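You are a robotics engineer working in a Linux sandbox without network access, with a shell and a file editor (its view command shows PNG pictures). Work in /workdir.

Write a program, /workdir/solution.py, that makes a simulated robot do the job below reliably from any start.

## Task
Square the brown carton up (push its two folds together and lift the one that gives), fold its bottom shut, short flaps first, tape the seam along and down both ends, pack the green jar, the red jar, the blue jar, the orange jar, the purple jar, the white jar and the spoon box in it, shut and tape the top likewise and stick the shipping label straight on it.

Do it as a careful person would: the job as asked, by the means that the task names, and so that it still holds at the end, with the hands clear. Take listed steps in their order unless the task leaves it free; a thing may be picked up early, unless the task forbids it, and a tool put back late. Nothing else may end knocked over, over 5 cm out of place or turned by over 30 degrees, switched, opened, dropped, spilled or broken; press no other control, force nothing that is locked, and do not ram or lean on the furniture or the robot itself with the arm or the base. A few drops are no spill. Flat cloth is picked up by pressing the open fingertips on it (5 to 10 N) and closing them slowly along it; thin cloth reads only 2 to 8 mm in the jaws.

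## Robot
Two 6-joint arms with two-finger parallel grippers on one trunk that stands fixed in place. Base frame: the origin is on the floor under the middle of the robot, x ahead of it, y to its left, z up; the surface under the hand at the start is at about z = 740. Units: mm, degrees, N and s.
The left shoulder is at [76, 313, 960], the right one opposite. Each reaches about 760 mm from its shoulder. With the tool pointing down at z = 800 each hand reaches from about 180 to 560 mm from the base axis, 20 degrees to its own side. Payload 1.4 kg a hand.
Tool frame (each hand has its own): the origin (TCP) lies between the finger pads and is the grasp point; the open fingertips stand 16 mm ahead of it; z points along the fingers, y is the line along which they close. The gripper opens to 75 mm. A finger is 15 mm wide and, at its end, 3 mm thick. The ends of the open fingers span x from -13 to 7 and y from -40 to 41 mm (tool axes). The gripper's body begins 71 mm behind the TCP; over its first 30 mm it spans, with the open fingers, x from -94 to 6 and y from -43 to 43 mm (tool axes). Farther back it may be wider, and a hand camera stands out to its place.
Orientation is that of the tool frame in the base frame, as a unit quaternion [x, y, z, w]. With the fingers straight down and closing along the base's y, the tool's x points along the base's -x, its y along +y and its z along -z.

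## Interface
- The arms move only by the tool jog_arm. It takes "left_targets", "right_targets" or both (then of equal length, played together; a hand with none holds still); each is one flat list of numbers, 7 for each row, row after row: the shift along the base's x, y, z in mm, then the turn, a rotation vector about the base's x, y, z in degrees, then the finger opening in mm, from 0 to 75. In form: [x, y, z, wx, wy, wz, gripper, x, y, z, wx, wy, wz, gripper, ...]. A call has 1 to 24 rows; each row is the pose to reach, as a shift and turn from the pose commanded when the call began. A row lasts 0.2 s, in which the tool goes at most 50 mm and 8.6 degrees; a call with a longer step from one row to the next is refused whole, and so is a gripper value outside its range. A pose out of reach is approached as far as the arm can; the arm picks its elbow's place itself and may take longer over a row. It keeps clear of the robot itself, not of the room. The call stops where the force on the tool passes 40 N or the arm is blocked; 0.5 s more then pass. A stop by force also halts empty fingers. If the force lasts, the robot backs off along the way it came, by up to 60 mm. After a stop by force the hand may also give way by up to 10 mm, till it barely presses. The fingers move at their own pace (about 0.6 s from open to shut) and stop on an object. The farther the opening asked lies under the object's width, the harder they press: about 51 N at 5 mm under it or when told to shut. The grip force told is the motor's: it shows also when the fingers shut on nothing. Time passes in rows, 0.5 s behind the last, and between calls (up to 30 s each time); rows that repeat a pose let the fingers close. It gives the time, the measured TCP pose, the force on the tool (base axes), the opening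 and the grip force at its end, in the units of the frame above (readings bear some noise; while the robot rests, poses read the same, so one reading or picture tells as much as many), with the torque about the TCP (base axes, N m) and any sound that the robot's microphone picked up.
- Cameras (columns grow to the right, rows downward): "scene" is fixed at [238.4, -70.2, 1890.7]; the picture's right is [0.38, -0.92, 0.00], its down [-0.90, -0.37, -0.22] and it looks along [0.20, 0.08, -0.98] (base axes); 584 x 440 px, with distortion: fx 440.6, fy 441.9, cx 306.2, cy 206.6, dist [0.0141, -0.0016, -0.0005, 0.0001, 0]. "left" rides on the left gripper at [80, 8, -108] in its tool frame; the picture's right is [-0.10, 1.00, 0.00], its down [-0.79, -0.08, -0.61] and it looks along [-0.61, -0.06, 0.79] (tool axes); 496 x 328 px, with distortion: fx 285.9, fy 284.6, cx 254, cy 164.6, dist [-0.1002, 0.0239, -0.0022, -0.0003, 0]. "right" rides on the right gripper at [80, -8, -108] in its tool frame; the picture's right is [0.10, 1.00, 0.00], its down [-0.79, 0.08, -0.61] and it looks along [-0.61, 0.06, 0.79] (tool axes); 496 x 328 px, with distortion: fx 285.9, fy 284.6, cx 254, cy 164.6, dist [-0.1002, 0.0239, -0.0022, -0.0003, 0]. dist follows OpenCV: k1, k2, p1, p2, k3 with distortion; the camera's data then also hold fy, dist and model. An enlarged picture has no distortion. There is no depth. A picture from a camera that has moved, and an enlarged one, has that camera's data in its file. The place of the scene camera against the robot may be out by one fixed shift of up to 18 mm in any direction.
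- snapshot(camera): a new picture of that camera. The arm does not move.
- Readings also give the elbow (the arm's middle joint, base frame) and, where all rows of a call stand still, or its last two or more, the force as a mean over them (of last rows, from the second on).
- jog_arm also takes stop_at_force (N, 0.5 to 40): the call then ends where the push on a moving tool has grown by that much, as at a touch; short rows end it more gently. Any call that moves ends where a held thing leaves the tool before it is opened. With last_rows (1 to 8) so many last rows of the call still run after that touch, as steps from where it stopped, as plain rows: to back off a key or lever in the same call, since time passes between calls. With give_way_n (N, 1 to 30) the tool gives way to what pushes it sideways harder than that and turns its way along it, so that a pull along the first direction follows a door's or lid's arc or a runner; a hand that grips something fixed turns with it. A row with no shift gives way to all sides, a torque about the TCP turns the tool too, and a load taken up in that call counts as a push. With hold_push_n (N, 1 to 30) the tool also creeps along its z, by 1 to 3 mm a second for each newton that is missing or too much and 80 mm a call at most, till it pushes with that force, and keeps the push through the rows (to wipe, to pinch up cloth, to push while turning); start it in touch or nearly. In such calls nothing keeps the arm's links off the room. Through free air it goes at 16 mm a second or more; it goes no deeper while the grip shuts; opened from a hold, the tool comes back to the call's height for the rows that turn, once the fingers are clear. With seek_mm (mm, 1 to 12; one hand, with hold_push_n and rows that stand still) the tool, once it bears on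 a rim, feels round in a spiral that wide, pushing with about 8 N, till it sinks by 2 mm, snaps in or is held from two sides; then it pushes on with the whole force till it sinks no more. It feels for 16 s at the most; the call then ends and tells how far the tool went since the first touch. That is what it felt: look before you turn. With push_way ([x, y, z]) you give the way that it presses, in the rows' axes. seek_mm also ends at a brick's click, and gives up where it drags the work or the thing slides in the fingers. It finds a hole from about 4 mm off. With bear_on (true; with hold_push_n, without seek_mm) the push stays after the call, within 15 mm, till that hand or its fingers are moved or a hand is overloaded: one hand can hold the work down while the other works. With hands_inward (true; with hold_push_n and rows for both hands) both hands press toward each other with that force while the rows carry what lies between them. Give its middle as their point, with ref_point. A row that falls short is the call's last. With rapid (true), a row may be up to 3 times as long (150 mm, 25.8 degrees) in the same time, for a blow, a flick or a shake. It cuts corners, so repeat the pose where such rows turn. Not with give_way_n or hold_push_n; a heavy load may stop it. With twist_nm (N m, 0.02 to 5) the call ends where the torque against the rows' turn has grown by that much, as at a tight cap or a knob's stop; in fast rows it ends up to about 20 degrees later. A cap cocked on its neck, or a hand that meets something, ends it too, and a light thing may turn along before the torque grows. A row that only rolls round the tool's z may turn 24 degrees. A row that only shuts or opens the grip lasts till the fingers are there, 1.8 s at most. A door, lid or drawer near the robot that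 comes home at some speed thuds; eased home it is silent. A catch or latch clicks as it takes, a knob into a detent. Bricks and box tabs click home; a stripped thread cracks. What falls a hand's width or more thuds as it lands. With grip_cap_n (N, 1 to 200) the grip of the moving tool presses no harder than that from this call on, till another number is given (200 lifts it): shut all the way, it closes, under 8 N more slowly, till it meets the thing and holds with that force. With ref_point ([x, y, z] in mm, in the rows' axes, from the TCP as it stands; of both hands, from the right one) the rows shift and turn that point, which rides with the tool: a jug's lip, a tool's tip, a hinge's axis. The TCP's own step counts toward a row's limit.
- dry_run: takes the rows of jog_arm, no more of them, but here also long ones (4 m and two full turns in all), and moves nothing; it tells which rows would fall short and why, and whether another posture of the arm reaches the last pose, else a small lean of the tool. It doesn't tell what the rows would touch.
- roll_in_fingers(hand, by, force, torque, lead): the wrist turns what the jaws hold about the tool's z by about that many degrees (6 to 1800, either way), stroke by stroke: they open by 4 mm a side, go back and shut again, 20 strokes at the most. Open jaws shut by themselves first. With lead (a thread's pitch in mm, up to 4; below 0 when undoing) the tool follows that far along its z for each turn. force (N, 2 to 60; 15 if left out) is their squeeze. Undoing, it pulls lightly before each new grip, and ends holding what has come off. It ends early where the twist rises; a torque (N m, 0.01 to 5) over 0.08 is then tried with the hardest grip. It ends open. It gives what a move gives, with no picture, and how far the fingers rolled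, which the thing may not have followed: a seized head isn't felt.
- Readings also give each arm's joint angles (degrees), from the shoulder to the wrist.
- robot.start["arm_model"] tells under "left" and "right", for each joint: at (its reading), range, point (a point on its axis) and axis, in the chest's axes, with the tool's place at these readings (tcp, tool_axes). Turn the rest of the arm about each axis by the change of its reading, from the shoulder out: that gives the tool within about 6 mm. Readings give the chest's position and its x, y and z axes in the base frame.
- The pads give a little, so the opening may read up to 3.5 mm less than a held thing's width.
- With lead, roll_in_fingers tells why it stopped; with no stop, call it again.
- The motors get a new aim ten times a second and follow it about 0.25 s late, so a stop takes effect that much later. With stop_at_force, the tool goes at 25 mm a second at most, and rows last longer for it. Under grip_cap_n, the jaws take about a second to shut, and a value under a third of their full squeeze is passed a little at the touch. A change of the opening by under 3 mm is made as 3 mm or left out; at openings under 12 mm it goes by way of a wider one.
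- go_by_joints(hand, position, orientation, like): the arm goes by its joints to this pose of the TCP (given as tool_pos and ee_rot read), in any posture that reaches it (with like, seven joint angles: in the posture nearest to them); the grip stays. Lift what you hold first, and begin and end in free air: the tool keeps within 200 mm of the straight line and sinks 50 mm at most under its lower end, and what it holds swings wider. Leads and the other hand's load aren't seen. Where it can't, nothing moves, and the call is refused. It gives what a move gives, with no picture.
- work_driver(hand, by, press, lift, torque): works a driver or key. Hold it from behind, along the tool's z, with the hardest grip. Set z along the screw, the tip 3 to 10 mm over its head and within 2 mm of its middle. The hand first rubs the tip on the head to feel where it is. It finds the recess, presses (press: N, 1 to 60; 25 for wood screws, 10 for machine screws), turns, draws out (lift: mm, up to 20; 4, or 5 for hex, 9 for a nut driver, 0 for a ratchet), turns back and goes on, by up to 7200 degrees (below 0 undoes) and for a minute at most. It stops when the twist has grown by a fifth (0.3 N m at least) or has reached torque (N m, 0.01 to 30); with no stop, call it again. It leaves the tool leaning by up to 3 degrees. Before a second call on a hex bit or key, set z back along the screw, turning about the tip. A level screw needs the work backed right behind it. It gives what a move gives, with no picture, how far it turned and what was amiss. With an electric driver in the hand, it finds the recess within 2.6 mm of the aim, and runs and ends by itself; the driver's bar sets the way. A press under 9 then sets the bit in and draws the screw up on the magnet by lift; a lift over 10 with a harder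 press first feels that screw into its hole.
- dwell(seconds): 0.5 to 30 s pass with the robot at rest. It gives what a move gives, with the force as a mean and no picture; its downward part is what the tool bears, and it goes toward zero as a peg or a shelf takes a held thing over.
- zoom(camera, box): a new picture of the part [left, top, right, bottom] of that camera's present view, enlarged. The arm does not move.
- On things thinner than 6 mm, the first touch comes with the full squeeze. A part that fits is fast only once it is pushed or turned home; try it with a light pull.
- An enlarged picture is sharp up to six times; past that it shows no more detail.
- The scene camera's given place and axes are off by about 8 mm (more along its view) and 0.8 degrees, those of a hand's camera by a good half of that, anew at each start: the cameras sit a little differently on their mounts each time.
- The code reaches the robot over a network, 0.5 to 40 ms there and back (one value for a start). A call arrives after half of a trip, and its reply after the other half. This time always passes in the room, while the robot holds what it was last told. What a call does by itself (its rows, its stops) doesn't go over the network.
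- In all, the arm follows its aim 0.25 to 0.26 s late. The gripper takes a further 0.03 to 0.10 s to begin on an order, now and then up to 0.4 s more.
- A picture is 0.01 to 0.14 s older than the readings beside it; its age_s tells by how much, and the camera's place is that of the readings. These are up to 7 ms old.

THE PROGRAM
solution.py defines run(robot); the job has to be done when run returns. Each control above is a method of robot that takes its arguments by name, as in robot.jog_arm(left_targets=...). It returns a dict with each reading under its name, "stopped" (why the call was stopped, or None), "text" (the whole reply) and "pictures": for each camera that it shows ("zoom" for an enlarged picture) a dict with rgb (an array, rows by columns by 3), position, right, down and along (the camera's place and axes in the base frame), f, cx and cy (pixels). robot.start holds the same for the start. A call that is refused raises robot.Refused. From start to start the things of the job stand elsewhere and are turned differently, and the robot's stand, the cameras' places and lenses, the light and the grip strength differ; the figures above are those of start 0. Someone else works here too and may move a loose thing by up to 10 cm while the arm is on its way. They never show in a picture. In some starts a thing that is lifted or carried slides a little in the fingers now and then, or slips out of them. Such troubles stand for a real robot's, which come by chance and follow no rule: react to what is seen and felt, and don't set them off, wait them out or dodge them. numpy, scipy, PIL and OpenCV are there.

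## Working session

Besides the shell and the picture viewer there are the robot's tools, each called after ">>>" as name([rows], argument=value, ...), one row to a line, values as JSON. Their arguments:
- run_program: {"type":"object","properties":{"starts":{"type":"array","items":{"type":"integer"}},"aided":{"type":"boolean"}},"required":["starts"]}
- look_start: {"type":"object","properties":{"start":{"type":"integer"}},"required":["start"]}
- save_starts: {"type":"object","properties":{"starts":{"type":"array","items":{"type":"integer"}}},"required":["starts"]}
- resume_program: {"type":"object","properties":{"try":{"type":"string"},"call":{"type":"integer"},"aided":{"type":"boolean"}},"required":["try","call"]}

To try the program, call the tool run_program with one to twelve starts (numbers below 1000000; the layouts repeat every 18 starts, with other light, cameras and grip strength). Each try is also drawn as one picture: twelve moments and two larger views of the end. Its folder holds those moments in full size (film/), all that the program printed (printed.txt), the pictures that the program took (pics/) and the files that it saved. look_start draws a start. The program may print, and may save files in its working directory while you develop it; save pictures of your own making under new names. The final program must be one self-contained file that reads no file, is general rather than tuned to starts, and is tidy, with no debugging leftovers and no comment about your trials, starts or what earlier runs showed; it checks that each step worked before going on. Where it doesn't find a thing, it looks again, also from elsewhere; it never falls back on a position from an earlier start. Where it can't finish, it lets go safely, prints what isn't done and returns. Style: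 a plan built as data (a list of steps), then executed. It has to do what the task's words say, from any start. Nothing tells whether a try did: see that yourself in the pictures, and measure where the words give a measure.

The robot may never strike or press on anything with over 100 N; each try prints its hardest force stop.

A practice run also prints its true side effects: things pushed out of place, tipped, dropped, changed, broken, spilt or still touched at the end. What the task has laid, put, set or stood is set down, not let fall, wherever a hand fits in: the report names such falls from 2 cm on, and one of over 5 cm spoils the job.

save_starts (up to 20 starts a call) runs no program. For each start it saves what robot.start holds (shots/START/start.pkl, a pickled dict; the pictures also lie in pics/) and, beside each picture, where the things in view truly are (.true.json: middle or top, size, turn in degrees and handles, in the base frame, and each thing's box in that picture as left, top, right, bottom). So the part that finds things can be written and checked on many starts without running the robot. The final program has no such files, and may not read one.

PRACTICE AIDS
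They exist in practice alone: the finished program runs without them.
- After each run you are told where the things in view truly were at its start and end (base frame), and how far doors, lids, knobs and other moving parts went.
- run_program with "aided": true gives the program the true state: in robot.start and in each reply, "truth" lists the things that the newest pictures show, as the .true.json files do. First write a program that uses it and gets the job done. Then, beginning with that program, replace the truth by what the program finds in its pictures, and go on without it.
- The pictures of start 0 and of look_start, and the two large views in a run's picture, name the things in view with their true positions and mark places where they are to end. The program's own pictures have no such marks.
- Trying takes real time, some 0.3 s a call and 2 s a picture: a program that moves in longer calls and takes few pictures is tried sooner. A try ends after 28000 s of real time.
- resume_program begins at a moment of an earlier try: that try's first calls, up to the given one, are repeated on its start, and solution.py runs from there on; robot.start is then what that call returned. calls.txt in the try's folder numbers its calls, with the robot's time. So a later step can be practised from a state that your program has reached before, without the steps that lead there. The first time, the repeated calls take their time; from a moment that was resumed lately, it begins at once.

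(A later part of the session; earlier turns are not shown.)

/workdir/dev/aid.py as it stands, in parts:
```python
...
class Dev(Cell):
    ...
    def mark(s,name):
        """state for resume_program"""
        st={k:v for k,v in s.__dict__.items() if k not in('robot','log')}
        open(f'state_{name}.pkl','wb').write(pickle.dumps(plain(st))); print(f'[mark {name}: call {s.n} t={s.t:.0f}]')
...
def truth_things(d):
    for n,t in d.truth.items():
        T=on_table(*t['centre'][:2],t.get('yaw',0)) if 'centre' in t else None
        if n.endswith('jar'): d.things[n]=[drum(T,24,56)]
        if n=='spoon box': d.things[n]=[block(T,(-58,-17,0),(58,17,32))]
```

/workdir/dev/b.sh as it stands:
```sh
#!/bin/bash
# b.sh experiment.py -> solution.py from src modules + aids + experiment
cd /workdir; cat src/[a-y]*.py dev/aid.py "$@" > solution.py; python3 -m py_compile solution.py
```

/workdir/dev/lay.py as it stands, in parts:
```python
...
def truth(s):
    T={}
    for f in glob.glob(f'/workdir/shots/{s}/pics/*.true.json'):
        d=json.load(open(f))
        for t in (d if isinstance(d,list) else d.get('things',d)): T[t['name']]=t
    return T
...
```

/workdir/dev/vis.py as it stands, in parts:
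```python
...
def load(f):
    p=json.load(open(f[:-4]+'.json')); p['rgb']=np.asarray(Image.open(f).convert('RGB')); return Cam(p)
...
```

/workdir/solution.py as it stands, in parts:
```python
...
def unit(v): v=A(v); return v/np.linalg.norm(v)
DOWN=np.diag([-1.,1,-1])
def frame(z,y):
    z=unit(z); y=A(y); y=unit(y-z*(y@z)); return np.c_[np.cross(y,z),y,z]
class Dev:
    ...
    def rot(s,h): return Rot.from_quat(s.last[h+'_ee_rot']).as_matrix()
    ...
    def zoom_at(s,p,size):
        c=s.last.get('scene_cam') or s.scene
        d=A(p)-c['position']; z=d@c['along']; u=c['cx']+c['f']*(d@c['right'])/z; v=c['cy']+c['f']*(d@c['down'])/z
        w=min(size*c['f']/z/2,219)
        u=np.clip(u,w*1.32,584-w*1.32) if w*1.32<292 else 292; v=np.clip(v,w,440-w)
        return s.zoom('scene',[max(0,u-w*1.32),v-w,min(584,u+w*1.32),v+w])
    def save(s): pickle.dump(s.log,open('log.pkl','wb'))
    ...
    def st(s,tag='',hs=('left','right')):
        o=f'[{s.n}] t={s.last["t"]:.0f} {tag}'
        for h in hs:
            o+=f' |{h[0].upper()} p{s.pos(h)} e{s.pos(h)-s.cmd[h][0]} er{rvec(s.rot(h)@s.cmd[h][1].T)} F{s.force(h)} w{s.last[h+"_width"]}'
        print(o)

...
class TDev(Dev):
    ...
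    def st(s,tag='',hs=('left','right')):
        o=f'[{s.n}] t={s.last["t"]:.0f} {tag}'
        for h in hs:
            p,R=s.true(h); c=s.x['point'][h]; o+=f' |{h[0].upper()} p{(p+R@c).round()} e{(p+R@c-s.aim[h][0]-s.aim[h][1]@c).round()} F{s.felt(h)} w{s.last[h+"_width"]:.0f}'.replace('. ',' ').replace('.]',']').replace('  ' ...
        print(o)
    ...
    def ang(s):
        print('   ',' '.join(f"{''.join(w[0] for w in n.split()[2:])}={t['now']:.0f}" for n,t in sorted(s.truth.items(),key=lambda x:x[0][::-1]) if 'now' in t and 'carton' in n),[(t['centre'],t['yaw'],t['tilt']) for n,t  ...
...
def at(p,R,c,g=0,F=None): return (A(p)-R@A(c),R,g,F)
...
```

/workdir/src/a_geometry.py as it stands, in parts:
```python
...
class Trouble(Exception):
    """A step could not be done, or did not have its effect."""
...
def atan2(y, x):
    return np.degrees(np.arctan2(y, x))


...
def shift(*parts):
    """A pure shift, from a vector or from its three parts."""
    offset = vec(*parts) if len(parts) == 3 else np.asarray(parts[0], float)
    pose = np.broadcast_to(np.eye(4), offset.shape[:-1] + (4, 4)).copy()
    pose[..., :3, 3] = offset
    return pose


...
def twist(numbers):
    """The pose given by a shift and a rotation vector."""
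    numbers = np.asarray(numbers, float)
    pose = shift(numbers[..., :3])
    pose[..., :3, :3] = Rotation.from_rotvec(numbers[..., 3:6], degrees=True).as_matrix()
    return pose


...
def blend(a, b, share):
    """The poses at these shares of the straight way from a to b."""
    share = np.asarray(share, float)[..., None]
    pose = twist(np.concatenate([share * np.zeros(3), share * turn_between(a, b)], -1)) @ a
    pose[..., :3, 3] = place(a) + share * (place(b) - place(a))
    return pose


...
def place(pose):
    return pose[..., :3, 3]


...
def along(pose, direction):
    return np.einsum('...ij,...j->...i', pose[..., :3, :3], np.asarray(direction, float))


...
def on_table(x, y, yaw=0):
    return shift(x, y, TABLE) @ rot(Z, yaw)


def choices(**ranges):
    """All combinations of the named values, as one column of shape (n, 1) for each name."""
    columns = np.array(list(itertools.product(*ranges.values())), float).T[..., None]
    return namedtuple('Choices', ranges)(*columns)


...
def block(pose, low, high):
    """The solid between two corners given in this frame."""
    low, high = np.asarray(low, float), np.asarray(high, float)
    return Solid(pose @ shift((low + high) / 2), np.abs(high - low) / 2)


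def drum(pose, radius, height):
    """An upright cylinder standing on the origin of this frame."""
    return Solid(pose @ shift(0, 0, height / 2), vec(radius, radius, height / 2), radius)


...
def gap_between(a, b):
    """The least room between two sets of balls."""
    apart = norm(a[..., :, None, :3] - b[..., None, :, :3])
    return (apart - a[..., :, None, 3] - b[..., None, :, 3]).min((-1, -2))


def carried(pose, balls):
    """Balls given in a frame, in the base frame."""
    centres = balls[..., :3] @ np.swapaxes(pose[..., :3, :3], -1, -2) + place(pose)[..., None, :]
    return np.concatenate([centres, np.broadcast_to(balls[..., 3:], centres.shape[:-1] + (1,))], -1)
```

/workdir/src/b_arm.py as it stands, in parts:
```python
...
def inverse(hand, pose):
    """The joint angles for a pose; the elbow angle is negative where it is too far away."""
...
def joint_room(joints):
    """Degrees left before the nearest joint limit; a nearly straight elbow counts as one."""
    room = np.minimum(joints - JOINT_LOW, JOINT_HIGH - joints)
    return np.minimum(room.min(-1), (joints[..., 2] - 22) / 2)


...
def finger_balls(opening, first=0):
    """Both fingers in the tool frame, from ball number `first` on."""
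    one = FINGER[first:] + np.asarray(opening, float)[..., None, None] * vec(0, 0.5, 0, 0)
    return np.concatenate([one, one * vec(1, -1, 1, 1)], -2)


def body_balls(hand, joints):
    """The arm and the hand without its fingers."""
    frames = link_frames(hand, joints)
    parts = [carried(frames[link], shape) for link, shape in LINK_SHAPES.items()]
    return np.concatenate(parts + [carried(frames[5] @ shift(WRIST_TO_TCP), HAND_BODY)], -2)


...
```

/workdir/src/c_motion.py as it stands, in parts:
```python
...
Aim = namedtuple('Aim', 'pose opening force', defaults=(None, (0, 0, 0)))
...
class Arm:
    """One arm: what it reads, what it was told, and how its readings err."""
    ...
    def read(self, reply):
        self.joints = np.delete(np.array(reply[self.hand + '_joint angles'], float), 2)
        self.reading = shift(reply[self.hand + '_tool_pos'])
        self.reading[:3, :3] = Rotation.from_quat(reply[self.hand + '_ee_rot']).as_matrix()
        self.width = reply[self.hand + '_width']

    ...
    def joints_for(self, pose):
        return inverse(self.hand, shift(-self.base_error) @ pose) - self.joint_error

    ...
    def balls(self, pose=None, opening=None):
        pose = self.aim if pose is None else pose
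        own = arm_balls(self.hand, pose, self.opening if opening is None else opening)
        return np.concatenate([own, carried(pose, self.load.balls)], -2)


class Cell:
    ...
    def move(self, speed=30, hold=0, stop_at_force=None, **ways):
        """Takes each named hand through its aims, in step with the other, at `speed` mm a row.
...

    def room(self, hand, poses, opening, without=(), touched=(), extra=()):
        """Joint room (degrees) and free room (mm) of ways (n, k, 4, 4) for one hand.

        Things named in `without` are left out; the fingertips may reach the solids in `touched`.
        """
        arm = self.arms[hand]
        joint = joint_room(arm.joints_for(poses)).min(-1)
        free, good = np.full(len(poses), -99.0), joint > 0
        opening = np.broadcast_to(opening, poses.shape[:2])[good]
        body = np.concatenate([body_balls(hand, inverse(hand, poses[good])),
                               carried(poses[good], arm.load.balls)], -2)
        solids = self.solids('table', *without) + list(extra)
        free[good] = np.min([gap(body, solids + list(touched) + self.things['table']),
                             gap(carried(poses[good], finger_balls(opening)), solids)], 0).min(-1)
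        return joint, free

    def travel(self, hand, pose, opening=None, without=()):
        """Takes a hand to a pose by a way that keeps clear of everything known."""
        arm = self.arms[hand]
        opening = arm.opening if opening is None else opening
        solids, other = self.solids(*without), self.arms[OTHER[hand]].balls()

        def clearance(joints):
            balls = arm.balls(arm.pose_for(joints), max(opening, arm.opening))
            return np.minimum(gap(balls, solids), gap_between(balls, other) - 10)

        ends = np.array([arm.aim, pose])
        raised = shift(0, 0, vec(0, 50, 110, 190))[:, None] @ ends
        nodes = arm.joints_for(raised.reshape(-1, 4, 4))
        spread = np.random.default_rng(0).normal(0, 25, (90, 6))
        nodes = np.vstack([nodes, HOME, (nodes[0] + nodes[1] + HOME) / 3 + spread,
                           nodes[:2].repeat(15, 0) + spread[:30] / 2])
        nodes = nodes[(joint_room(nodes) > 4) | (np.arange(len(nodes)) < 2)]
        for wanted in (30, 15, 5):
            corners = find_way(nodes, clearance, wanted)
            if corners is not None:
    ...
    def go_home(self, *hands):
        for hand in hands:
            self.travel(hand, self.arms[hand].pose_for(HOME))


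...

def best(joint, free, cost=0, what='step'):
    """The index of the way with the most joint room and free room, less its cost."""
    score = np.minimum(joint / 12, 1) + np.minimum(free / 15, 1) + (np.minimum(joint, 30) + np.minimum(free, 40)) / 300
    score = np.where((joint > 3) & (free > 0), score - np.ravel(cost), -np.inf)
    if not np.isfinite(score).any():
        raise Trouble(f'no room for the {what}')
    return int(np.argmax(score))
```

```bash
cd /workdir; python3 - <<'E'
s=open('src/c_motion.py').read()
a=s.index('    def room(self'); b=s.index('    def travel(')
s=s[:a]+'''    def room(self, hand, poses, opening, without=(), touched=(), extra=()):
        """Joint room (degrees) and free room (mm) of ways (n, k, 4, 4) for one hand.

        Things named in `without` are left out; only the fingertips may reach those in `touched`.
        """
        arm = self.arms[hand]
        joint = joint_room(arm.joints_for(poses)).min(-1)
        free, good = np.full(len(poses), -99.0), joint > 0
        poses, opening = poses[good], np.broadcast_to(opening, poses.shape[:2])[good]
        body = np.concatenate([body_balls(hand, inverse(hand, poses)), carried(poses, arm.load.balls)], -2)
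        solids = self.solids('table', *without) + list(extra)
        near = list(touched) + self.things['table']
        free[good] = np.min([gap(body, solids + near), gap(carried(poses, finger_balls(opening)), solids),
                             3 * gap(carried(poses, finger_balls(opening, 6)), near)], 0).min(-1)
        return joint, free

    def choose(self, hand, poses, opening, cost=0, **scene):
        """The index of the best of several ways for one hand, with the other standing still."""
        joint, free = self.room(hand, poses, opening, **scene)
        good = np.flatnonzero(free > 0)
        opening = np.broadcast_to(opening, poses.shape[:2])[good]
        apart = gap_between(self.arms[hand].balls(poses[good], opening), self.arms[OTHER[hand]].balls())
        free[good] = np.minimum(free[good], apart.min(-1) - 10)
        return best(merit(joint, free) - np.ravel(cost))

    def choose_pair(self, ways, merits, opening):
        """The indices of the best ways for two hands that move together."""
        tops = [np.argsort(-merits[hand])[:14] for hand in HANDS]
        left, right = (self.arms[hand].balls(ways[hand][top], opening) for hand, top in zip(HANDS, tops))
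        apart = np.array([gap_between(one, right).min(-1) for one in left])
        score = merits['left'][tops[0], None] + merits['right'][tops[1]] + merit(99, apart - 10)
        first, second = np.unravel_index(best(score.ravel()), score.shape)
        return {'left': tops[0][first], 'right': tops[1][second]}

'''+s[b:]
a=s.index('def best(')
s=s[:a]+'''def merit(joint, free):
    """How good a way with this joint room and free room is; about 2 where both are ample."""
    score = np.minimum(joint / 12, 1) + np.minimum(free / 15, 1)
    score = score + (np.minimum(joint, 30) + np.minimum(free, 40)) / 300
    return np.where((joint > 3) & (free > 0), score, -np.inf)


def best(scores):
    if not np.isfinite(scores).any():
        raise Trouble('there is no room for the hand')
    return int(np.argmax(scores))


def attitudes(hand, point):
    """A spread of ways to hold the hand over a point, and how far each is from straight down."""
    c = choices(out=range(0, 76, 15), side=range(-60, 61, 15), spin=range(-100, 101, 25))
    swing = atan2(*(point - BASE[hand])[1::-1])
    poses = rot(Z, swing) @ rot(Y, -c.out) @ rot(X, c.side) @ rot(Z, c.spin) @ DOWN
    return poses, np.hypot(c.out, c.side) + np.abs(c.spin) / 4


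'''
open('src/c_motion.py','w').write(s)
E
cat > src/d_carton.py <<'E'
# ---------------------------------------------------------------------------------------------
# The carton's shape
# ---------------------------------------------------------------------------------------------

LONG, SHORT, CARD, FLAP = 220, 150, 3.5, 75
LONG_WALL, SHORT_WALL = 91, 84
HALF_FLAT = LONG_WALL / 2 + FLAP
SPRING_BACK, OVERFOLD = 46, 134
SHORT_FLAPS, LONG_FLAPS = (0, 2), (1, 3)
UPRIGHT, SHUT = (0, 0, 0, 0), (90, 90, 90, 90)


def right_fold(angle):
    """The rising fold of a sleeve that lies on a long wall, whose middle is the origin."""
    return vec(0, -LONG / 2 - SHORT * cos(angle), CARD + SHORT * sin(angle))


def sleeve_solids(base, angle):
    """The four sides, flaps included, of a lying sleeve that is opened by this angle."""
    low, top = base @ shift(0, -LONG / 2, CARD), base @ shift(right_fold(angle))
    across = shift(0, LONG, 0)
    return [block(low, (-HALF_FLAT, 0, -CARD), (HALF_FLAT, LONG, 0)),
            block(top, (-HALF_FLAT, 0, 0), (HALF_FLAT, LONG, CARD)),
            block(low @ rot(X, -angle), (-HALF_FLAT, -SHORT, -CARD), (HALF_FLAT, 0, 0)),
            block(low @ across @ rot(X, -angle), (-HALF_FLAT, -SHORT, 0), (HALF_FLAT, 0, CARD))]


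def hinge(box, side):
    """The frame of an upper flap's crease: x along it, y inward, z along the unfolded flap.

    A box's frame lies in its middle, x along the seam, z up; side 0 is the one at +x.
    """
    out, up = (SHORT, LONG_WALL) if side in LONG_FLAPS else (LONG, SHORT_WALL)
    return box @ rot(Z, 90 * side) @ shift(out / 2, 0, up / 2) @ rot(Z, 90)


def flap_solid(box, side, angle):
    half = (LONG if side in LONG_FLAPS else SHORT) / 2 - CARD
    return block(hinge(box, side) @ rot(X, -np.asarray(angle)), (-half, -CARD, 0), (half, 0, FLAP))


def wall_solid(box, side):
    half, height = (LONG / 2, LONG_WALL) if side in LONG_FLAPS else (SHORT / 2, SHORT_WALL)
    return block(hinge(box, side), (-half, -CARD, -height), (half, 0, 0))


def box_solids(box, upper=UPRIGHT, lower=UPRIGHT):
    return ([flap_solid(box, side, upper[side]) for side in range(4)]
            + [wall_solid(box, side) for side in range(4)]
            + [flap_solid(box @ rot(X, 180), side, lower[side]) for side in range(4)])


def box_outline(above, below):
    """Small balls along the edges of a box that reaches this far above and below its middle."""
    grid = choices(x=np.linspace(-1, 1, 7), y=np.linspace(-1, 1, 5), z=np.linspace(-1, 1, 7))
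    points = np.hstack(grid)
    points = points[(np.abs(points) == 1).sum(-1) >= 2]
    x, y, z = points.T
    return vec(x * (LONG / 2 + CARD), y * (SHORT / 2 + CARD), (above - below + z * (above + below)) / 2, 0)


E
cat > src/m_fold.py <<'E'
# ---------------------------------------------------------------------------------------------
# Squaring, turning and folding the carton
# ---------------------------------------------------------------------------------------------

SQUEEZE = ((2, 4), (2, 13), (5, 14), (8, 14), (14, 13), (25, 11), (35, 8), (45, 5), (55, 3),
           (70, 2), (85, 2), (100, 2))
CAGE = 34


def cage_point(angle, lean):
    """Where the lower fingertip goes: on the fold at first, later with the corner between the jaws."""
    share = np.clip((angle - 20) / 50, 0, 1)
    rise = 1 + share * (CARD - CAGE * sin(lean) - 1)
    steep = np.maximum(angle, 70)
    return right_fold(angle) + vec(0, -share * (CARD + rise * cos(steep)) / sin(steep), rise)


def square_up(cell, base):
    """Opens the flat sleeve, carries it clear of the jars and over-folds it so that it stays square.

    `base` is the frame of its lower long wall, y toward the left fold. Returns its new frame.
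    """
    left, right = cell.arms['left'], cell.arms['right']
    angle, force = np.array(SQUEEZE, float).T
    slide = 130 * np.clip((angle - 50) / 45, 0, 1)
    bases = base @ shift(0, -slide, 0)
    sleeve = sleeve_solids(bases, angle)

    c = choices(x=range(-105, 106, 15), lean=(24, 30), late=(36, 48), out=(0, 12), spin=(0, 25, 50))
    lean = c.lean + (c.late - c.lean) * np.clip((angle - 45) / 45, 0, 1)
    attitude = rot(X, -lean) @ rot(Y, -c.out) @ rot(Z, c.spin) @ DOWN
    corners = vec(np.array([-5, -5, 6, 6]), np.array([-3, 3, -3, 3]), TIP)
    tips = along(attitude[:, :1], corners)
    lead = np.exp(-tips[..., 1:2]) / np.exp(-tips[..., 1:2]).sum(1, keepdims=True)
    contact = (lead * corners).sum(1, keepdims=True)
    height = np.maximum(2.8, 0.7 + along(attitude[:, :1], contact)[..., 2] - tips[..., 2].min(1, keepdims=True))
    up = np.clip((angle - 38) / 14, 0, 1)
    steep = np.maximum(angle, 45)
    points = vec(c.x, LONG / 2 + up * (CARD - 11 * cos(steep)) / sin(steep), height + 12 * up)
    lefts = bases @ shift(points) @ attitude @ shift(-contact)
    lefts[:, 0] = base @ shift(0, 6, 0) @ inv(base) @ lefts[:, 0]
    n = best(merit(*cell.room('left', lefts, 0, without=['carton'], touched=sleeve))
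             - np.ravel(np.abs(c.x + 10) / 200 + (height - 2.8) / 3))
    left.contact, left_x = contact[n, 0], c.x[n, 0]
    left_way = lefts[n]

    c = choices(x=range(-105, 106, 15), lean=(16, 22), out=(0, 8, 16))
    right.contact = vec(0, -CAGE / 2, TIP)
    attitude = rot(X, c.lean) @ rot(Y, -c.out) @ DOWN @ shift(-right.contact)
    rights = bases @ shift(cage_point(angle, c.lean) + vec(c.x, 0, 0)) @ attitude
    rights[:, 0] = base @ shift(0, -6, 0) @ inv(base) @ rights[:, 0]
    over = np.array([100, 110, 120, 128, OVERFOLD])
    overs = bases[-1] @ shift(cage_point(over, c.lean) + vec(c.x, 0, 0)) @ attitude
    joint, free = cell.room('right', rights, CAGE, without=['carton'])
    joint = np.minimum(joint, joint_room(right.joints_for(overs)).min(-1))
    n = best(merit(joint, free) - np.ravel(np.abs(c.x - left_x) / 150 + np.abs(c.x + 10) / 300 + c.out / 100))
    right_way, over_way = rights[n], overs[n]

    cell.travel('left', shift(0, 0, 70) @ left_way[0], 0)
    cell.travel('right', shift(0, 0, 70) @ right_way[0], CAGE)
    cell.move(speed=18, hold=1, left=Aim(left_way[0]), right=Aim(right_way[0]))
    line = unit(at(left_way, left.contact) - at(right_way, right.contact)) * force[:, None]
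    cell.move(speed=14, left=[Aim(pose, 0, -push * (X + Y)) for pose, push in zip(left_way[1:], line[1:])],
              right=[Aim(pose, CAGE, push) for pose, push in zip(right_way[1:], line[1:])])
    cell.move(hold=1, right=Aim(None, CAGE, line[-1] - 3 * Z))
    cell.move(left=[Aim(shift(along(base, step)) @ left_way[-1]) for step in ((0, 25, 30), (0, 100, 130))])
    cell.move(speed=14, hold=12, right=[Aim(pose, CAGE, -Z) for pose in over_way[1:]])
    cell.move(speed=14, right=[Aim(shift(0, 0, 3) @ pose) for pose in (*over_way[-2::-1], right_way[-2])]
              + [Aim(shift(along(base, (0, -25, 45))) @ right_way[-2])])
    left.contact = right.contact = TIP * Z
    cell.things['carton'] = sleeve_solids(bases[-1], 90)
    return bases[-1]


HUG, HUG_OPENING = 5, 50


def carry_way(start, goal, outline):
    """Poses of a box that is lifted, turned with its lowest corner clear of the table, and set down."""
    way = blend(start, goal, np.linspace(0, 1, 7))
    way = shift(0, 0, TABLE + 22 - carried(way, outline)[..., 2].min(-1)) @ way
    return np.array([start, *way, goal])


def hug_ways(cell, hand, way, upper, lower):
    """Ways for a hand's two fingertips to press on its end wall all along a carry, with their merits."""
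    end = 1 if (along(way[4], X) @ Y > 0) == (hand == 'left') else -1
    c = choices(spin=range(0, 360, 15), lean=(-32, -18, 18, 35, 50, 62))
    contact = vec(np.where(c.lean > 0, 6, -5), 0, TIP)
    grasp = (shift(end * (LONG / 2 + CARD), 0, 0) @ rot(Y, -90 * end) @ rot(Z, c.spin)
             @ rot(Y, -c.lean) @ shift(-contact))
    off = shift(22 * end, 0, 0)
    boxes = np.array([way[0], *way, way[-1]])
    poses = np.array([way[0] @ off, *way, way[-1] @ off]) @ grasp
    room = cell.room(hand, poses, HUG_OPENING, without=['carton'], touched=box_solids(boxes, upper, lower))
    return poses, merit(*room) - np.ravel(np.abs(c.lean)) / 250, contact[:, 0], -end * along(way, X)


def carry(cell, start, goal, upper, lower):
    """Takes the box between the fingertips of both hands from one pose on the table to another."""
    reach = [LONG_WALL / 2 + max(CARD, FLAP * cos(flaps[1])) for flaps in (upper, lower)]
    way = carry_way(start, goal, box_outline(*reach))
    plans = {hand: hug_ways(cell, hand, way, upper, lower) for hand in HANDS}
    picks = cell.choose_pair(*({hand: plans[hand][k] for hand in HANDS} for k in (0, 1)), HUG_OPENING)
    poses = {hand: plans[hand][0][picks[hand]] for hand in HANDS}
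    for hand in HANDS:
        cell.travel(hand, poses[hand][0], HUG_OPENING)
        cell.arms[hand].contact = plans[hand][2][picks[hand]]
    aims = {hand: [Aim(pose, HUG_OPENING, HUG * push) for pose, push in zip(poses[hand][1:], plans[hand][3])]
            for hand in HANDS}
    cell.move(speed=12, **{hand: [Aim(aims[hand][0].pose), aims[hand][0]] for hand in HANDS})
    cell.move(speed=18, hold=1, **{hand: aims[hand][1:] for hand in HANDS})
    cell.move(speed=15, **{hand: [Aim(poses[hand][-2]), Aim(poses[hand][-1])] for hand in HANDS})
    for arm in cell.arms.values():
        arm.contact = TIP * Z
    cell.things['carton'] = box_solids(goal, upper, lower)


def flap_ways(cell, hand, box, side, angles, radii, flaps, offset=0):
    """Ways for closed fingertips to fold one flap, off it at the start and the end, with their merits."""
    angles = np.array([angles[0], *angles, min(angles[-1], 90)], float)
    radii = np.array([radii[0], *radii, radii[-1]], float)
    lift = np.array([22] + [0] * (len(angles) - 2) + [0]) + CARD + 3.5
    points = at(hinge(box, side) @ rot(X, -angles), vec(offset, -lift, radii))
    turns, strain = attitudes(hand, points.mean(0))
    poses = shift(points) @ turns @ shift(0, 0, 2 - TIP)
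    others = box_solids(box, flaps)[:8]
    others[side] = flap_solid(box, side, angles)
    return poses, merit(*cell.room(hand, poses, 0, without=['carton'], touched=others)) - strain.ravel() / 300


def sides_by_hand(box, sides):
    """Which of two opposite flaps each hand takes."""
    left_first = place(hinge(box, sides[0]))[1] > place(hinge(box, sides[1]))[1]
    return dict(zip(HANDS, sides if left_first else sides[::-1]))


E
cat > dev/x1.py <<'E'
def true_box(d):
    """pose of the squared carton from the truth: z from its bottom to its top"""
    t=d.truth['brown carton']; return t
def run(robot):
    d=Dev(robot,6)
    try:
        truth_things(d); d.things['mount']=[block(np.eye(4),(-200,-500,600),(135,500,905))]
        G=on_table(314,-352,2); d.things['gun']=[block(G,(-58,-11,0),(60,11,47)),drum(G@shift(128.7,28.3,0),54,60),block(G,(150,-46,0),(248,20,55))]
        base=on_table(373,5); d.things['carton']=sleeve_solids(base,2)
        t0=time.time(); base=square_up(d,base); d.ang('squared'); d.st(); print(time.time()-t0)
        d.zoom_at(place(base)+80*Z,450); d.mark('sq')
        t=d.truth['brown carton']; base=on_table(*t['centre'][:2],t['yaw']+90)
        box=base@shift(0,0,78.5)@rot(Z,90)@rot(X,-90)
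        goal=on_table(373,-70,135)@shift(0,0,HALF_FLAT)
        carry(d,box,goal,UPRIGHT,UPRIGHT); d.ang('turned'); d.st(); print(time.time()-t0)
        d.go_home(*HANDS); d.zoom_at(place(goal),450); d.mark('up'); d.ang()
    finally: d.save()
E
dev/b.sh dev/x1.py
cat > dev/fake.py <<'E'
"""runs solution.py against a kinematic stand-in (no physics) to catch errors"""
import sys,pickle,numpy as np,os
sys.path.insert(0,'/workdir'); os.chdir('/tmp')
import solution as S
class Fake:
    class Refused(Exception): pass
    def __init__(s,start):
        s.start=pickle.load(open(f'/workdir/shots/{start}/start.pkl','rb'))
        sys.path.insert(0,'/workdir/dev'); import lay
        s.start['truth']=list(lay.truth(start).values()); s.r=dict(s.start); s.T={h:S.Arm(h,s.start).reading for h in S.HANDS}; s.rows=0
    def jog_arm(s,**kw):
        n=0
        for h in S.HANDS:
            if h+'_targets' in kw:
                rows=np.reshape(kw[h+'_targets'],(-1,7)); n=len(rows); r=rows[-1]; T=S.twist([0,0,0,*r[3:6]])@s.T[h]; T[:3,3]=s.T[h][:3,3]+r[:3]; s.T[h]=T; q=S.inverse(h,T)
                s.r.update({h+'_tool_pos':list(T[:3,3]),h+'_ee_rot':list(S.Rotation.from_matrix(T[:3,:3]).as_quat()),h+'_width':r[6],h+'_joint angles':[*q[:2],0,*q[2:]]})
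        s.r.update(t=s.r['t']+.5+.2*n,stopped=None,text='',pictures={}); return dict(s.r)
    def snapshot(s,camera): return dict(s.r,pictures=s.start['pictures'])
    def zoom(s,camera,box): return dict(s.r,pictures={'zoom':s.start['pictures'][camera]})
    def dwell(s,seconds): return dict(s.r)
S.run(Fake(int(sys.argv[1]) if len(sys.argv)>1 else 6))
E
python3 dev/fake.py
```

```text
    squared lw=2 [373 5 742] y-90 t0
[8]  |L p[313 92 883] e[-0 0 -0] F[ 0. -0. -0.] w0 |R p[313 -231 937] e[-0 -0 -0] F[0. 0. 0.] w34
0.858313798904419
[mark sq: call 9 t=21]Traceback (most recent call last):
  File "/workdir/dev/fake.py", line 21, in <module>
    S.run(Fake(int(sys.argv[1]) if len(sys.argv)>1 else 6))
    ~~~~~^^^^^^^^^^^^^^^^^^^^^^^^^^^^^^^^^^^^^^^^^^^^^^^^^^
  File "/workdir/solution.py", line 836, in run
    carry(d,box,goal,UPRIGHT,UPRIGHT); d.ang('turned'); d.st(); print(time.time()-t0)
    ~~~~~^^^^^^^^^^^^^^^^^^^^^^^^^^^^
  File "/workdir/solution.py", line 725, in carry
    picks = cell.choose_pair(*({hand: plans[hand][k] for hand in HANDS} for k in (0, 1)), HUG_OPENING)
  File "/workdir/solution.py", line 471, in choose_pair
    first, second = np.unravel_index(best(score.ravel()), score.shape)
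                                     ~~~~^^^^^^^^^^^^^^^
  File "/workdir/solution.py", line 549, in best
    raise Trouble('there is no room for the hand')
solution.Trouble: there is no room for the hand
```

```bash
cd /workdir; ls src dev; wc -l src/*.py dev/*.py
```

```text
dev:
aid.py
b.sh
ba.py
ba2.py
build.sh
cal.py
e1.py
e2.py
e3.py
e4.py
e5.py
e6.py
e7.py
f1.py
f2.py
f3.py
f4.py
fake.py
fit1.py
fit2.py
last.sh
lay.py
lib.py
mont.py
rl.py
t1.py
t2.py
t3.py
t4.py
t5.py
t6.py
t7.py
vis.py
x1.py

src:
a_geometry.py
b_arm.py
c_motion.py
d_carton.py
m_fold.py
  172 src/a_geometry.py
  117 src/b_arm.py
  271 src/c_motion.py
   61 src/d_carton.py
  137 src/m_fold.py
   63 dev/aid.py
   51 dev/ba.py
   29 dev/ba2.py
   54 dev/cal.py
   13 dev/e1.py
   20 dev/e2.py
   16 dev/e3.py
   12 dev/e4.py
   21 dev/e5.py
   17 dev/e6.py
   38 dev/e7.py
   16 dev/f1.py
    6 dev/f2.py
   19 dev/f3.py
    9 dev/f4.py
   21 dev/fake.py
   47 dev/fit1.py
   34 dev/fit2.py
   12 dev/lay.py
  195 dev/lib.py
   18 dev/mont.py
    8 dev/rl.py
    7 dev/t1.py
    9 dev/t2.py
   16 dev/t3.py
    6 dev/t4.py
   13 dev/t5.py
    9 dev/t6.py
    7 dev/t7.py
   47 dev/vis.py
   17 dev/x1.py
 1608 total
```

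```bash
cd /workdir; cat src/a_geometry.py src/b_arm.py
```

```text
"""Square, fold, tape, pack and label a shipping carton with two soft-jointed arms.

Lengths are in mm, angles in degrees, forces in N. A pose is a 4 x 4 matrix in the base frame;
most functions also take whole arrays of poses, so that many ways of doing a step can be
compared at once.
"""
import itertools
from collections import namedtuple

import cv2
import numpy as np
from scipy import ndimage, sparse
from scipy.optimize import least_squares
from scipy.spatial.transform import Rotation


class Trouble(Exception):
    """A step could not be done, or did not have its effect."""


# ---------------------------------------------------------------------------------------------
# Geometry
# ---------------------------------------------------------------------------------------------

X, Y, Z = np.eye(3)
DOWN = np.diag([-1.0, 1.0, -1.0, 1.0])
TABLE = 740.0


def vec(*parts):
    return np.stack(np.broadcast_arrays(*parts), -1).astype(float)


def sin(angle):
    return np.sin(np.radians(angle))


def cos(angle):
    return np.cos(np.radians(angle))


def atan2(y, x):
    return np.degrees(np.arctan2(y, x))


def wrap(angle, period=360):
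    return (angle + period / 2) % period - period / 2


def norm(v):
    return np.linalg.norm(v, axis=-1)


def unit(v):
    return np.asarray(v, float) / norm(v)[..., None]


def shift(*parts):
    """A pure shift, from a vector or from its three parts."""
    offset = vec(*parts) if len(parts) == 3 else np.asarray(parts[0], float)
    pose = np.broadcast_to(np.eye(4), offset.shape[:-1] + (4, 4)).copy()
    pose[..., :3, 3] = offset
    return pose


def rot(axis, angle):
    """A pure turn about a unit axis."""
    cross = np.zeros((4, 4))
    cross[:3, :3] = np.cross(np.eye(3), axis)
    angle = np.asarray(angle, float)[..., None, None]
    return np.eye(4) + sin(angle) * cross + (1 - cos(angle)) * (cross @ cross)


def twist(numbers):
    """The pose given by a shift and a rotation vector."""
    numbers = np.asarray(numbers, float)
    pose = shift(numbers[..., :3])
    pose[..., :3, :3] = Rotation.from_rotvec(numbers[..., 3:6], degrees=True).as_matrix()
    return pose


def turn_between(a, b):
    """The rotation vector, in base axes, that takes pose a to pose b."""
    turn = b[..., :3, :3] @ np.swapaxes(a[..., :3, :3], -1, -2)
    return Rotation.from_matrix(turn).as_rotvec(degrees=True)


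def blend(a, b, share):
    """The poses at these shares of the straight way from a to b."""
    share = np.asarray(share, float)[..., None]
    pose = twist(np.concatenate([share * np.zeros(3), share * turn_between(a, b)], -1)) @ a
    pose[..., :3, 3] = place(a) + share * (place(b) - place(a))
    return pose


def inv(pose):
    back = np.zeros_like(pose)
    back[..., :3, :3] = np.swapaxes(pose[..., :3, :3], -1, -2)
    back[..., :3, 3] = -np.einsum('...ij,...j->...i', back[..., :3, :3], place(pose))
    back[..., 3, 3] = 1
    return back


def place(pose):
    return pose[..., :3, 3]


def heading(pose):
    return atan2(pose[..., 1, 0], pose[..., 0, 0])


def along(pose, direction):
    return np.einsum('...ij,...j->...i', pose[..., :3, :3], np.asarray(direction, float))


def at(pose, point):
    return along(pose, point) + place(pose)


def on_table(x, y, yaw=0):
    return shift(x, y, TABLE) @ rot(Z, yaw)


def choices(**ranges):
    """All combinations of the named values, as one column of shape (n, 1) for each name."""
    columns = np.array(list(itertools.product(*ranges.values())), float).T[..., None]
    return namedtuple('Choices', ranges)(*columns)


Solid = namedtuple('Solid', 'pose half rounding', defaults=(0,))


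def block(pose, low, high):
    """The solid between two corners given in this frame."""
    low, high = np.asarray(low, float), np.asarray(high, float)
    return Solid(pose @ shift((low + high) / 2), np.abs(high - low) / 2)


def drum(pose, radius, height):
    """An upright cylinder standing on the origin of this frame."""
    return Solid(pose @ shift(0, 0, height / 2), vec(radius, radius, height / 2), radius)


def distance(solid, points):
    """Signed distances of points (..., n, 3) from a solid."""
    local = (points - place(solid.pose)[..., None, :]) @ solid.pose[..., :3, :3]
    x, y, z = np.moveaxis(np.abs(local) - solid.half + solid.rounding * (X + Y), -1, 0)
    side = np.hypot(np.maximum(x, 0), np.maximum(y, 0)) + np.minimum(np.maximum(x, y), 0)
    side -= solid.rounding
    return np.hypot(np.maximum(side, 0), np.maximum(z, 0)) + np.minimum(np.maximum(side, z), 0)


def gap(balls, solids):
    """The least room between balls (..., n, 4: centre and radius) and the solids."""
    least = np.full(balls.shape[:-2], 999.0)
    for solid in solids:
        least = np.minimum(least, (distance(solid, balls[..., :3]) - balls[..., 3]).min(-1))
    return least


def gap_between(a, b):
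    """The least room between two sets of balls."""
    apart = norm(a[..., :, None, :3] - b[..., None, :, :3])
    return (apart - a[..., :, None, 3] - b[..., None, :, 3]).min((-1, -2))


def carried(pose, balls):
    """Balls given in a frame, in the base frame."""
    centres = balls[..., :3] @ np.swapaxes(pose[..., :3, :3], -1, -2) + place(pose)[..., None, :]
    return np.concatenate([centres, np.broadcast_to(balls[..., 3:], centres.shape[:-1] + (1,))], -1)


# ---------------------------------------------------------------------------------------------
# The arms: kinematics and shape
# ---------------------------------------------------------------------------------------------

HANDS = ('left', 'right')
OTHER = {'left': 'right', 'right': 'left'}
SIDE = {'left': -1, 'right': 1}
BASE = {hand: vec(60, -300 * side, 960) for hand, side in SIDE.items()}
JOINT_LOW = vec(-148, -88, 2, -88, 2, -118)
JOINT_HIGH = vec(173, 118, 175, 88, 178, 118)
STIFFNESS = vec(300, 330, 250, 12, 12, 10) * 1000
UPPER_ARM, FOREARM, WRIST, WRIST_TO_TCP = 264, vec(-60, 0, 245), 74, vec(44, 0, 166.3)
LINK_WEIGHTS = ((1, 14.4, (0, 0, 132)), (2, 9.6, (-30, 0, 122)), (3, 4.6, (0, 0, 37)),
                (4, 3.9, (0, 0, 20)), (5, 6.9, (5, 0, 80)))
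FLEX_PER_NM = vec(0, 0.05, 0.07, 0.3, 0.3, 0)
PLAY = vec(0, 0, 0, 0.1, 0.1, 0.2)
TIP = 16
FINGER_PROFILE = ((1.5, 3, -6), (12, 5.6, -15), (23, 8, -25), (36, 12.5, -36), (48, 17, -47),
                  (60, 21, -66), (71, 24, -93))


def joint_axes(hand):
    side = SIDE[hand]
    return np.array([side * Z, Y, Y, Y, side * X, side * Z])


def link_frames(hand, joints):
    """The frames of the six links, each with its origin on its joint."""
    angles = np.moveaxis(joints - vec(0, 0, 0, 0, 90, 0), -1, 0)
    offsets = (BASE[hand], 20 * X, UPPER_ARM * Z, FOREARM, WRIST * Z, 0 * Z)
    frames, frame = [], np.eye(4)
    for offset, axis, angle in zip(offsets, joint_axes(hand), angles):
        frame = frame @ shift(offset) @ rot(axis, angle)
        frames.append(frame)
    return frames


def forward(hand, joints):
    return link_frames(hand, joints)[5] @ shift(WRIST_TO_TCP)


def inverse(hand, pose):
    """The joint angles for a pose; the elbow angle is negative where it is too far away."""
    wrist = at(pose, -WRIST_TO_TCP) - BASE[hand]
    swing = atan2(wrist[..., 1], wrist[..., 0])
    local = rot(Z, -swing) @ pose
    lean = np.degrees(np.arcsin(np.clip(-local[..., 1, 2], -1, 1)))
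    slope = wrap(atan2(local[..., 0, 2], local[..., 2, 2]) - 120) + 120
    roll = heading(rot(X, -lean) @ rot(Y, -slope) @ local)
    out = np.hypot(wrist[..., 0], wrist[..., 1]) - 20 - WRIST * sin(slope)
    up = wrist[..., 2] - WRIST * cos(slope)
    lower, crank = norm(FOREARM), atan2(-FOREARM[0], FOREARM[2])
    cosine = (out ** 2 + up ** 2 - UPPER_ARM ** 2 - lower ** 2) / (2 * UPPER_ARM * lower)
    bend = np.degrees(np.arccos(np.clip(cosine, -1, 1)))
    shoulder = atan2(out, up) - atan2(lower * sin(bend), UPPER_ARM + lower * cos(bend))
    elbow = np.where(cosine < 1, bend + crank, -100 * cosine)
    side = SIDE[hand]
    return vec(side * swing, shoulder, elbow, slope - shoulder - elbow, 90 + side * lean, side * roll)


def joint_room(joints):
    """Degrees left before the nearest joint limit; a nearly straight elbow counts as one."""
    room = np.minimum(joints - JOINT_LOW, JOINT_HIGH - joints)
    return np.minimum(room.min(-1), (joints[..., 2] - 22) / 2)


def joint_torques(hand, frames, point, force, link=5):
    """What a force at a point of this link does to each joint, in N mm."""
    torques = [(along(frame, axis) * np.cross(point - place(frame), force)).sum(-1) * (n <= link)
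               for n, (frame, axis) in enumerate(zip(frames, joint_axes(hand)))]
    return vec(*torques)


def flex(hand, joints):
    """How far the arm's own weight bends the joints beyond their readings."""
    frames = link_frames(hand, joints)
    torque = sum(joint_torques(hand, frames, at(frames[link], middle), -weight * Z, link)
                 for link, weight, middle in LINK_WEIGHTS) / 1000
    return FLEX_PER_NM * torque + PLAY * np.tanh(torque / 0.1)


def finger_shape():
    """Balls that fill one finger, its inner face at y = 0; the first two are its tip."""
    return np.array([(x, thick / 2, TIP - depth, thick / 2)
                     for depth, thick, back in FINGER_PROFILE
                     for x in np.linspace(7 - thick / 2, back + thick / 2, 2 + int(depth ** 0.5 / 2.4))])


FINGER = finger_shape()
HAND_BODY = np.array(
    [(x, y, -80, 14) for x in (-81, -56, -31, -6) for y in (-29, 0, 29)]
    + [(x, y, z, 2) for x in (-93, 6) for y in (-41, 41) for z in (-72, -90)]
    + [(-44, 0, z, 29) for z in (-110, -145, -180)] + [(-85, 0, -104, 14)]
    + [(x, 0, -127, 8) for x in (0, 20, 40, 60)] + [(90, 0, -125, 24)], float)
LINK_SHAPES = {1: np.array([(0, 0, z, 42) for z in (90, 180, 264)], float),
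               2: np.array([(-60, 0, z, 42) for z in (10, 70, 130, 190, 245)], float),
               3: np.array([(-40, 0, 30, 38), (-65, 0, 74, 40)], float)}


def finger_balls(opening, first=0):
    """Both fingers in the tool frame, from ball number `first` on."""
    one = FINGER[first:] + np.asarray(opening, float)[..., None, None] * vec(0, 0.5, 0, 0)
    return np.concatenate([one, one * vec(1, -1, 1, 1)], -2)


def body_balls(hand, joints):
    """The arm and the hand without its fingers."""
    frames = link_frames(hand, joints)
    parts = [carried(frames[link], shape) for link, shape in LINK_SHAPES.items()]
    return np.concatenate(parts + [carried(frames[5] @ shift(WRIST_TO_TCP), HAND_BODY)], -2)


def arm_balls(hand, pose, opening):
    fingers = carried(pose, finger_balls(opening))
    return np.concatenate([body_balls(hand, inverse(hand, pose)), fingers], -2)
```

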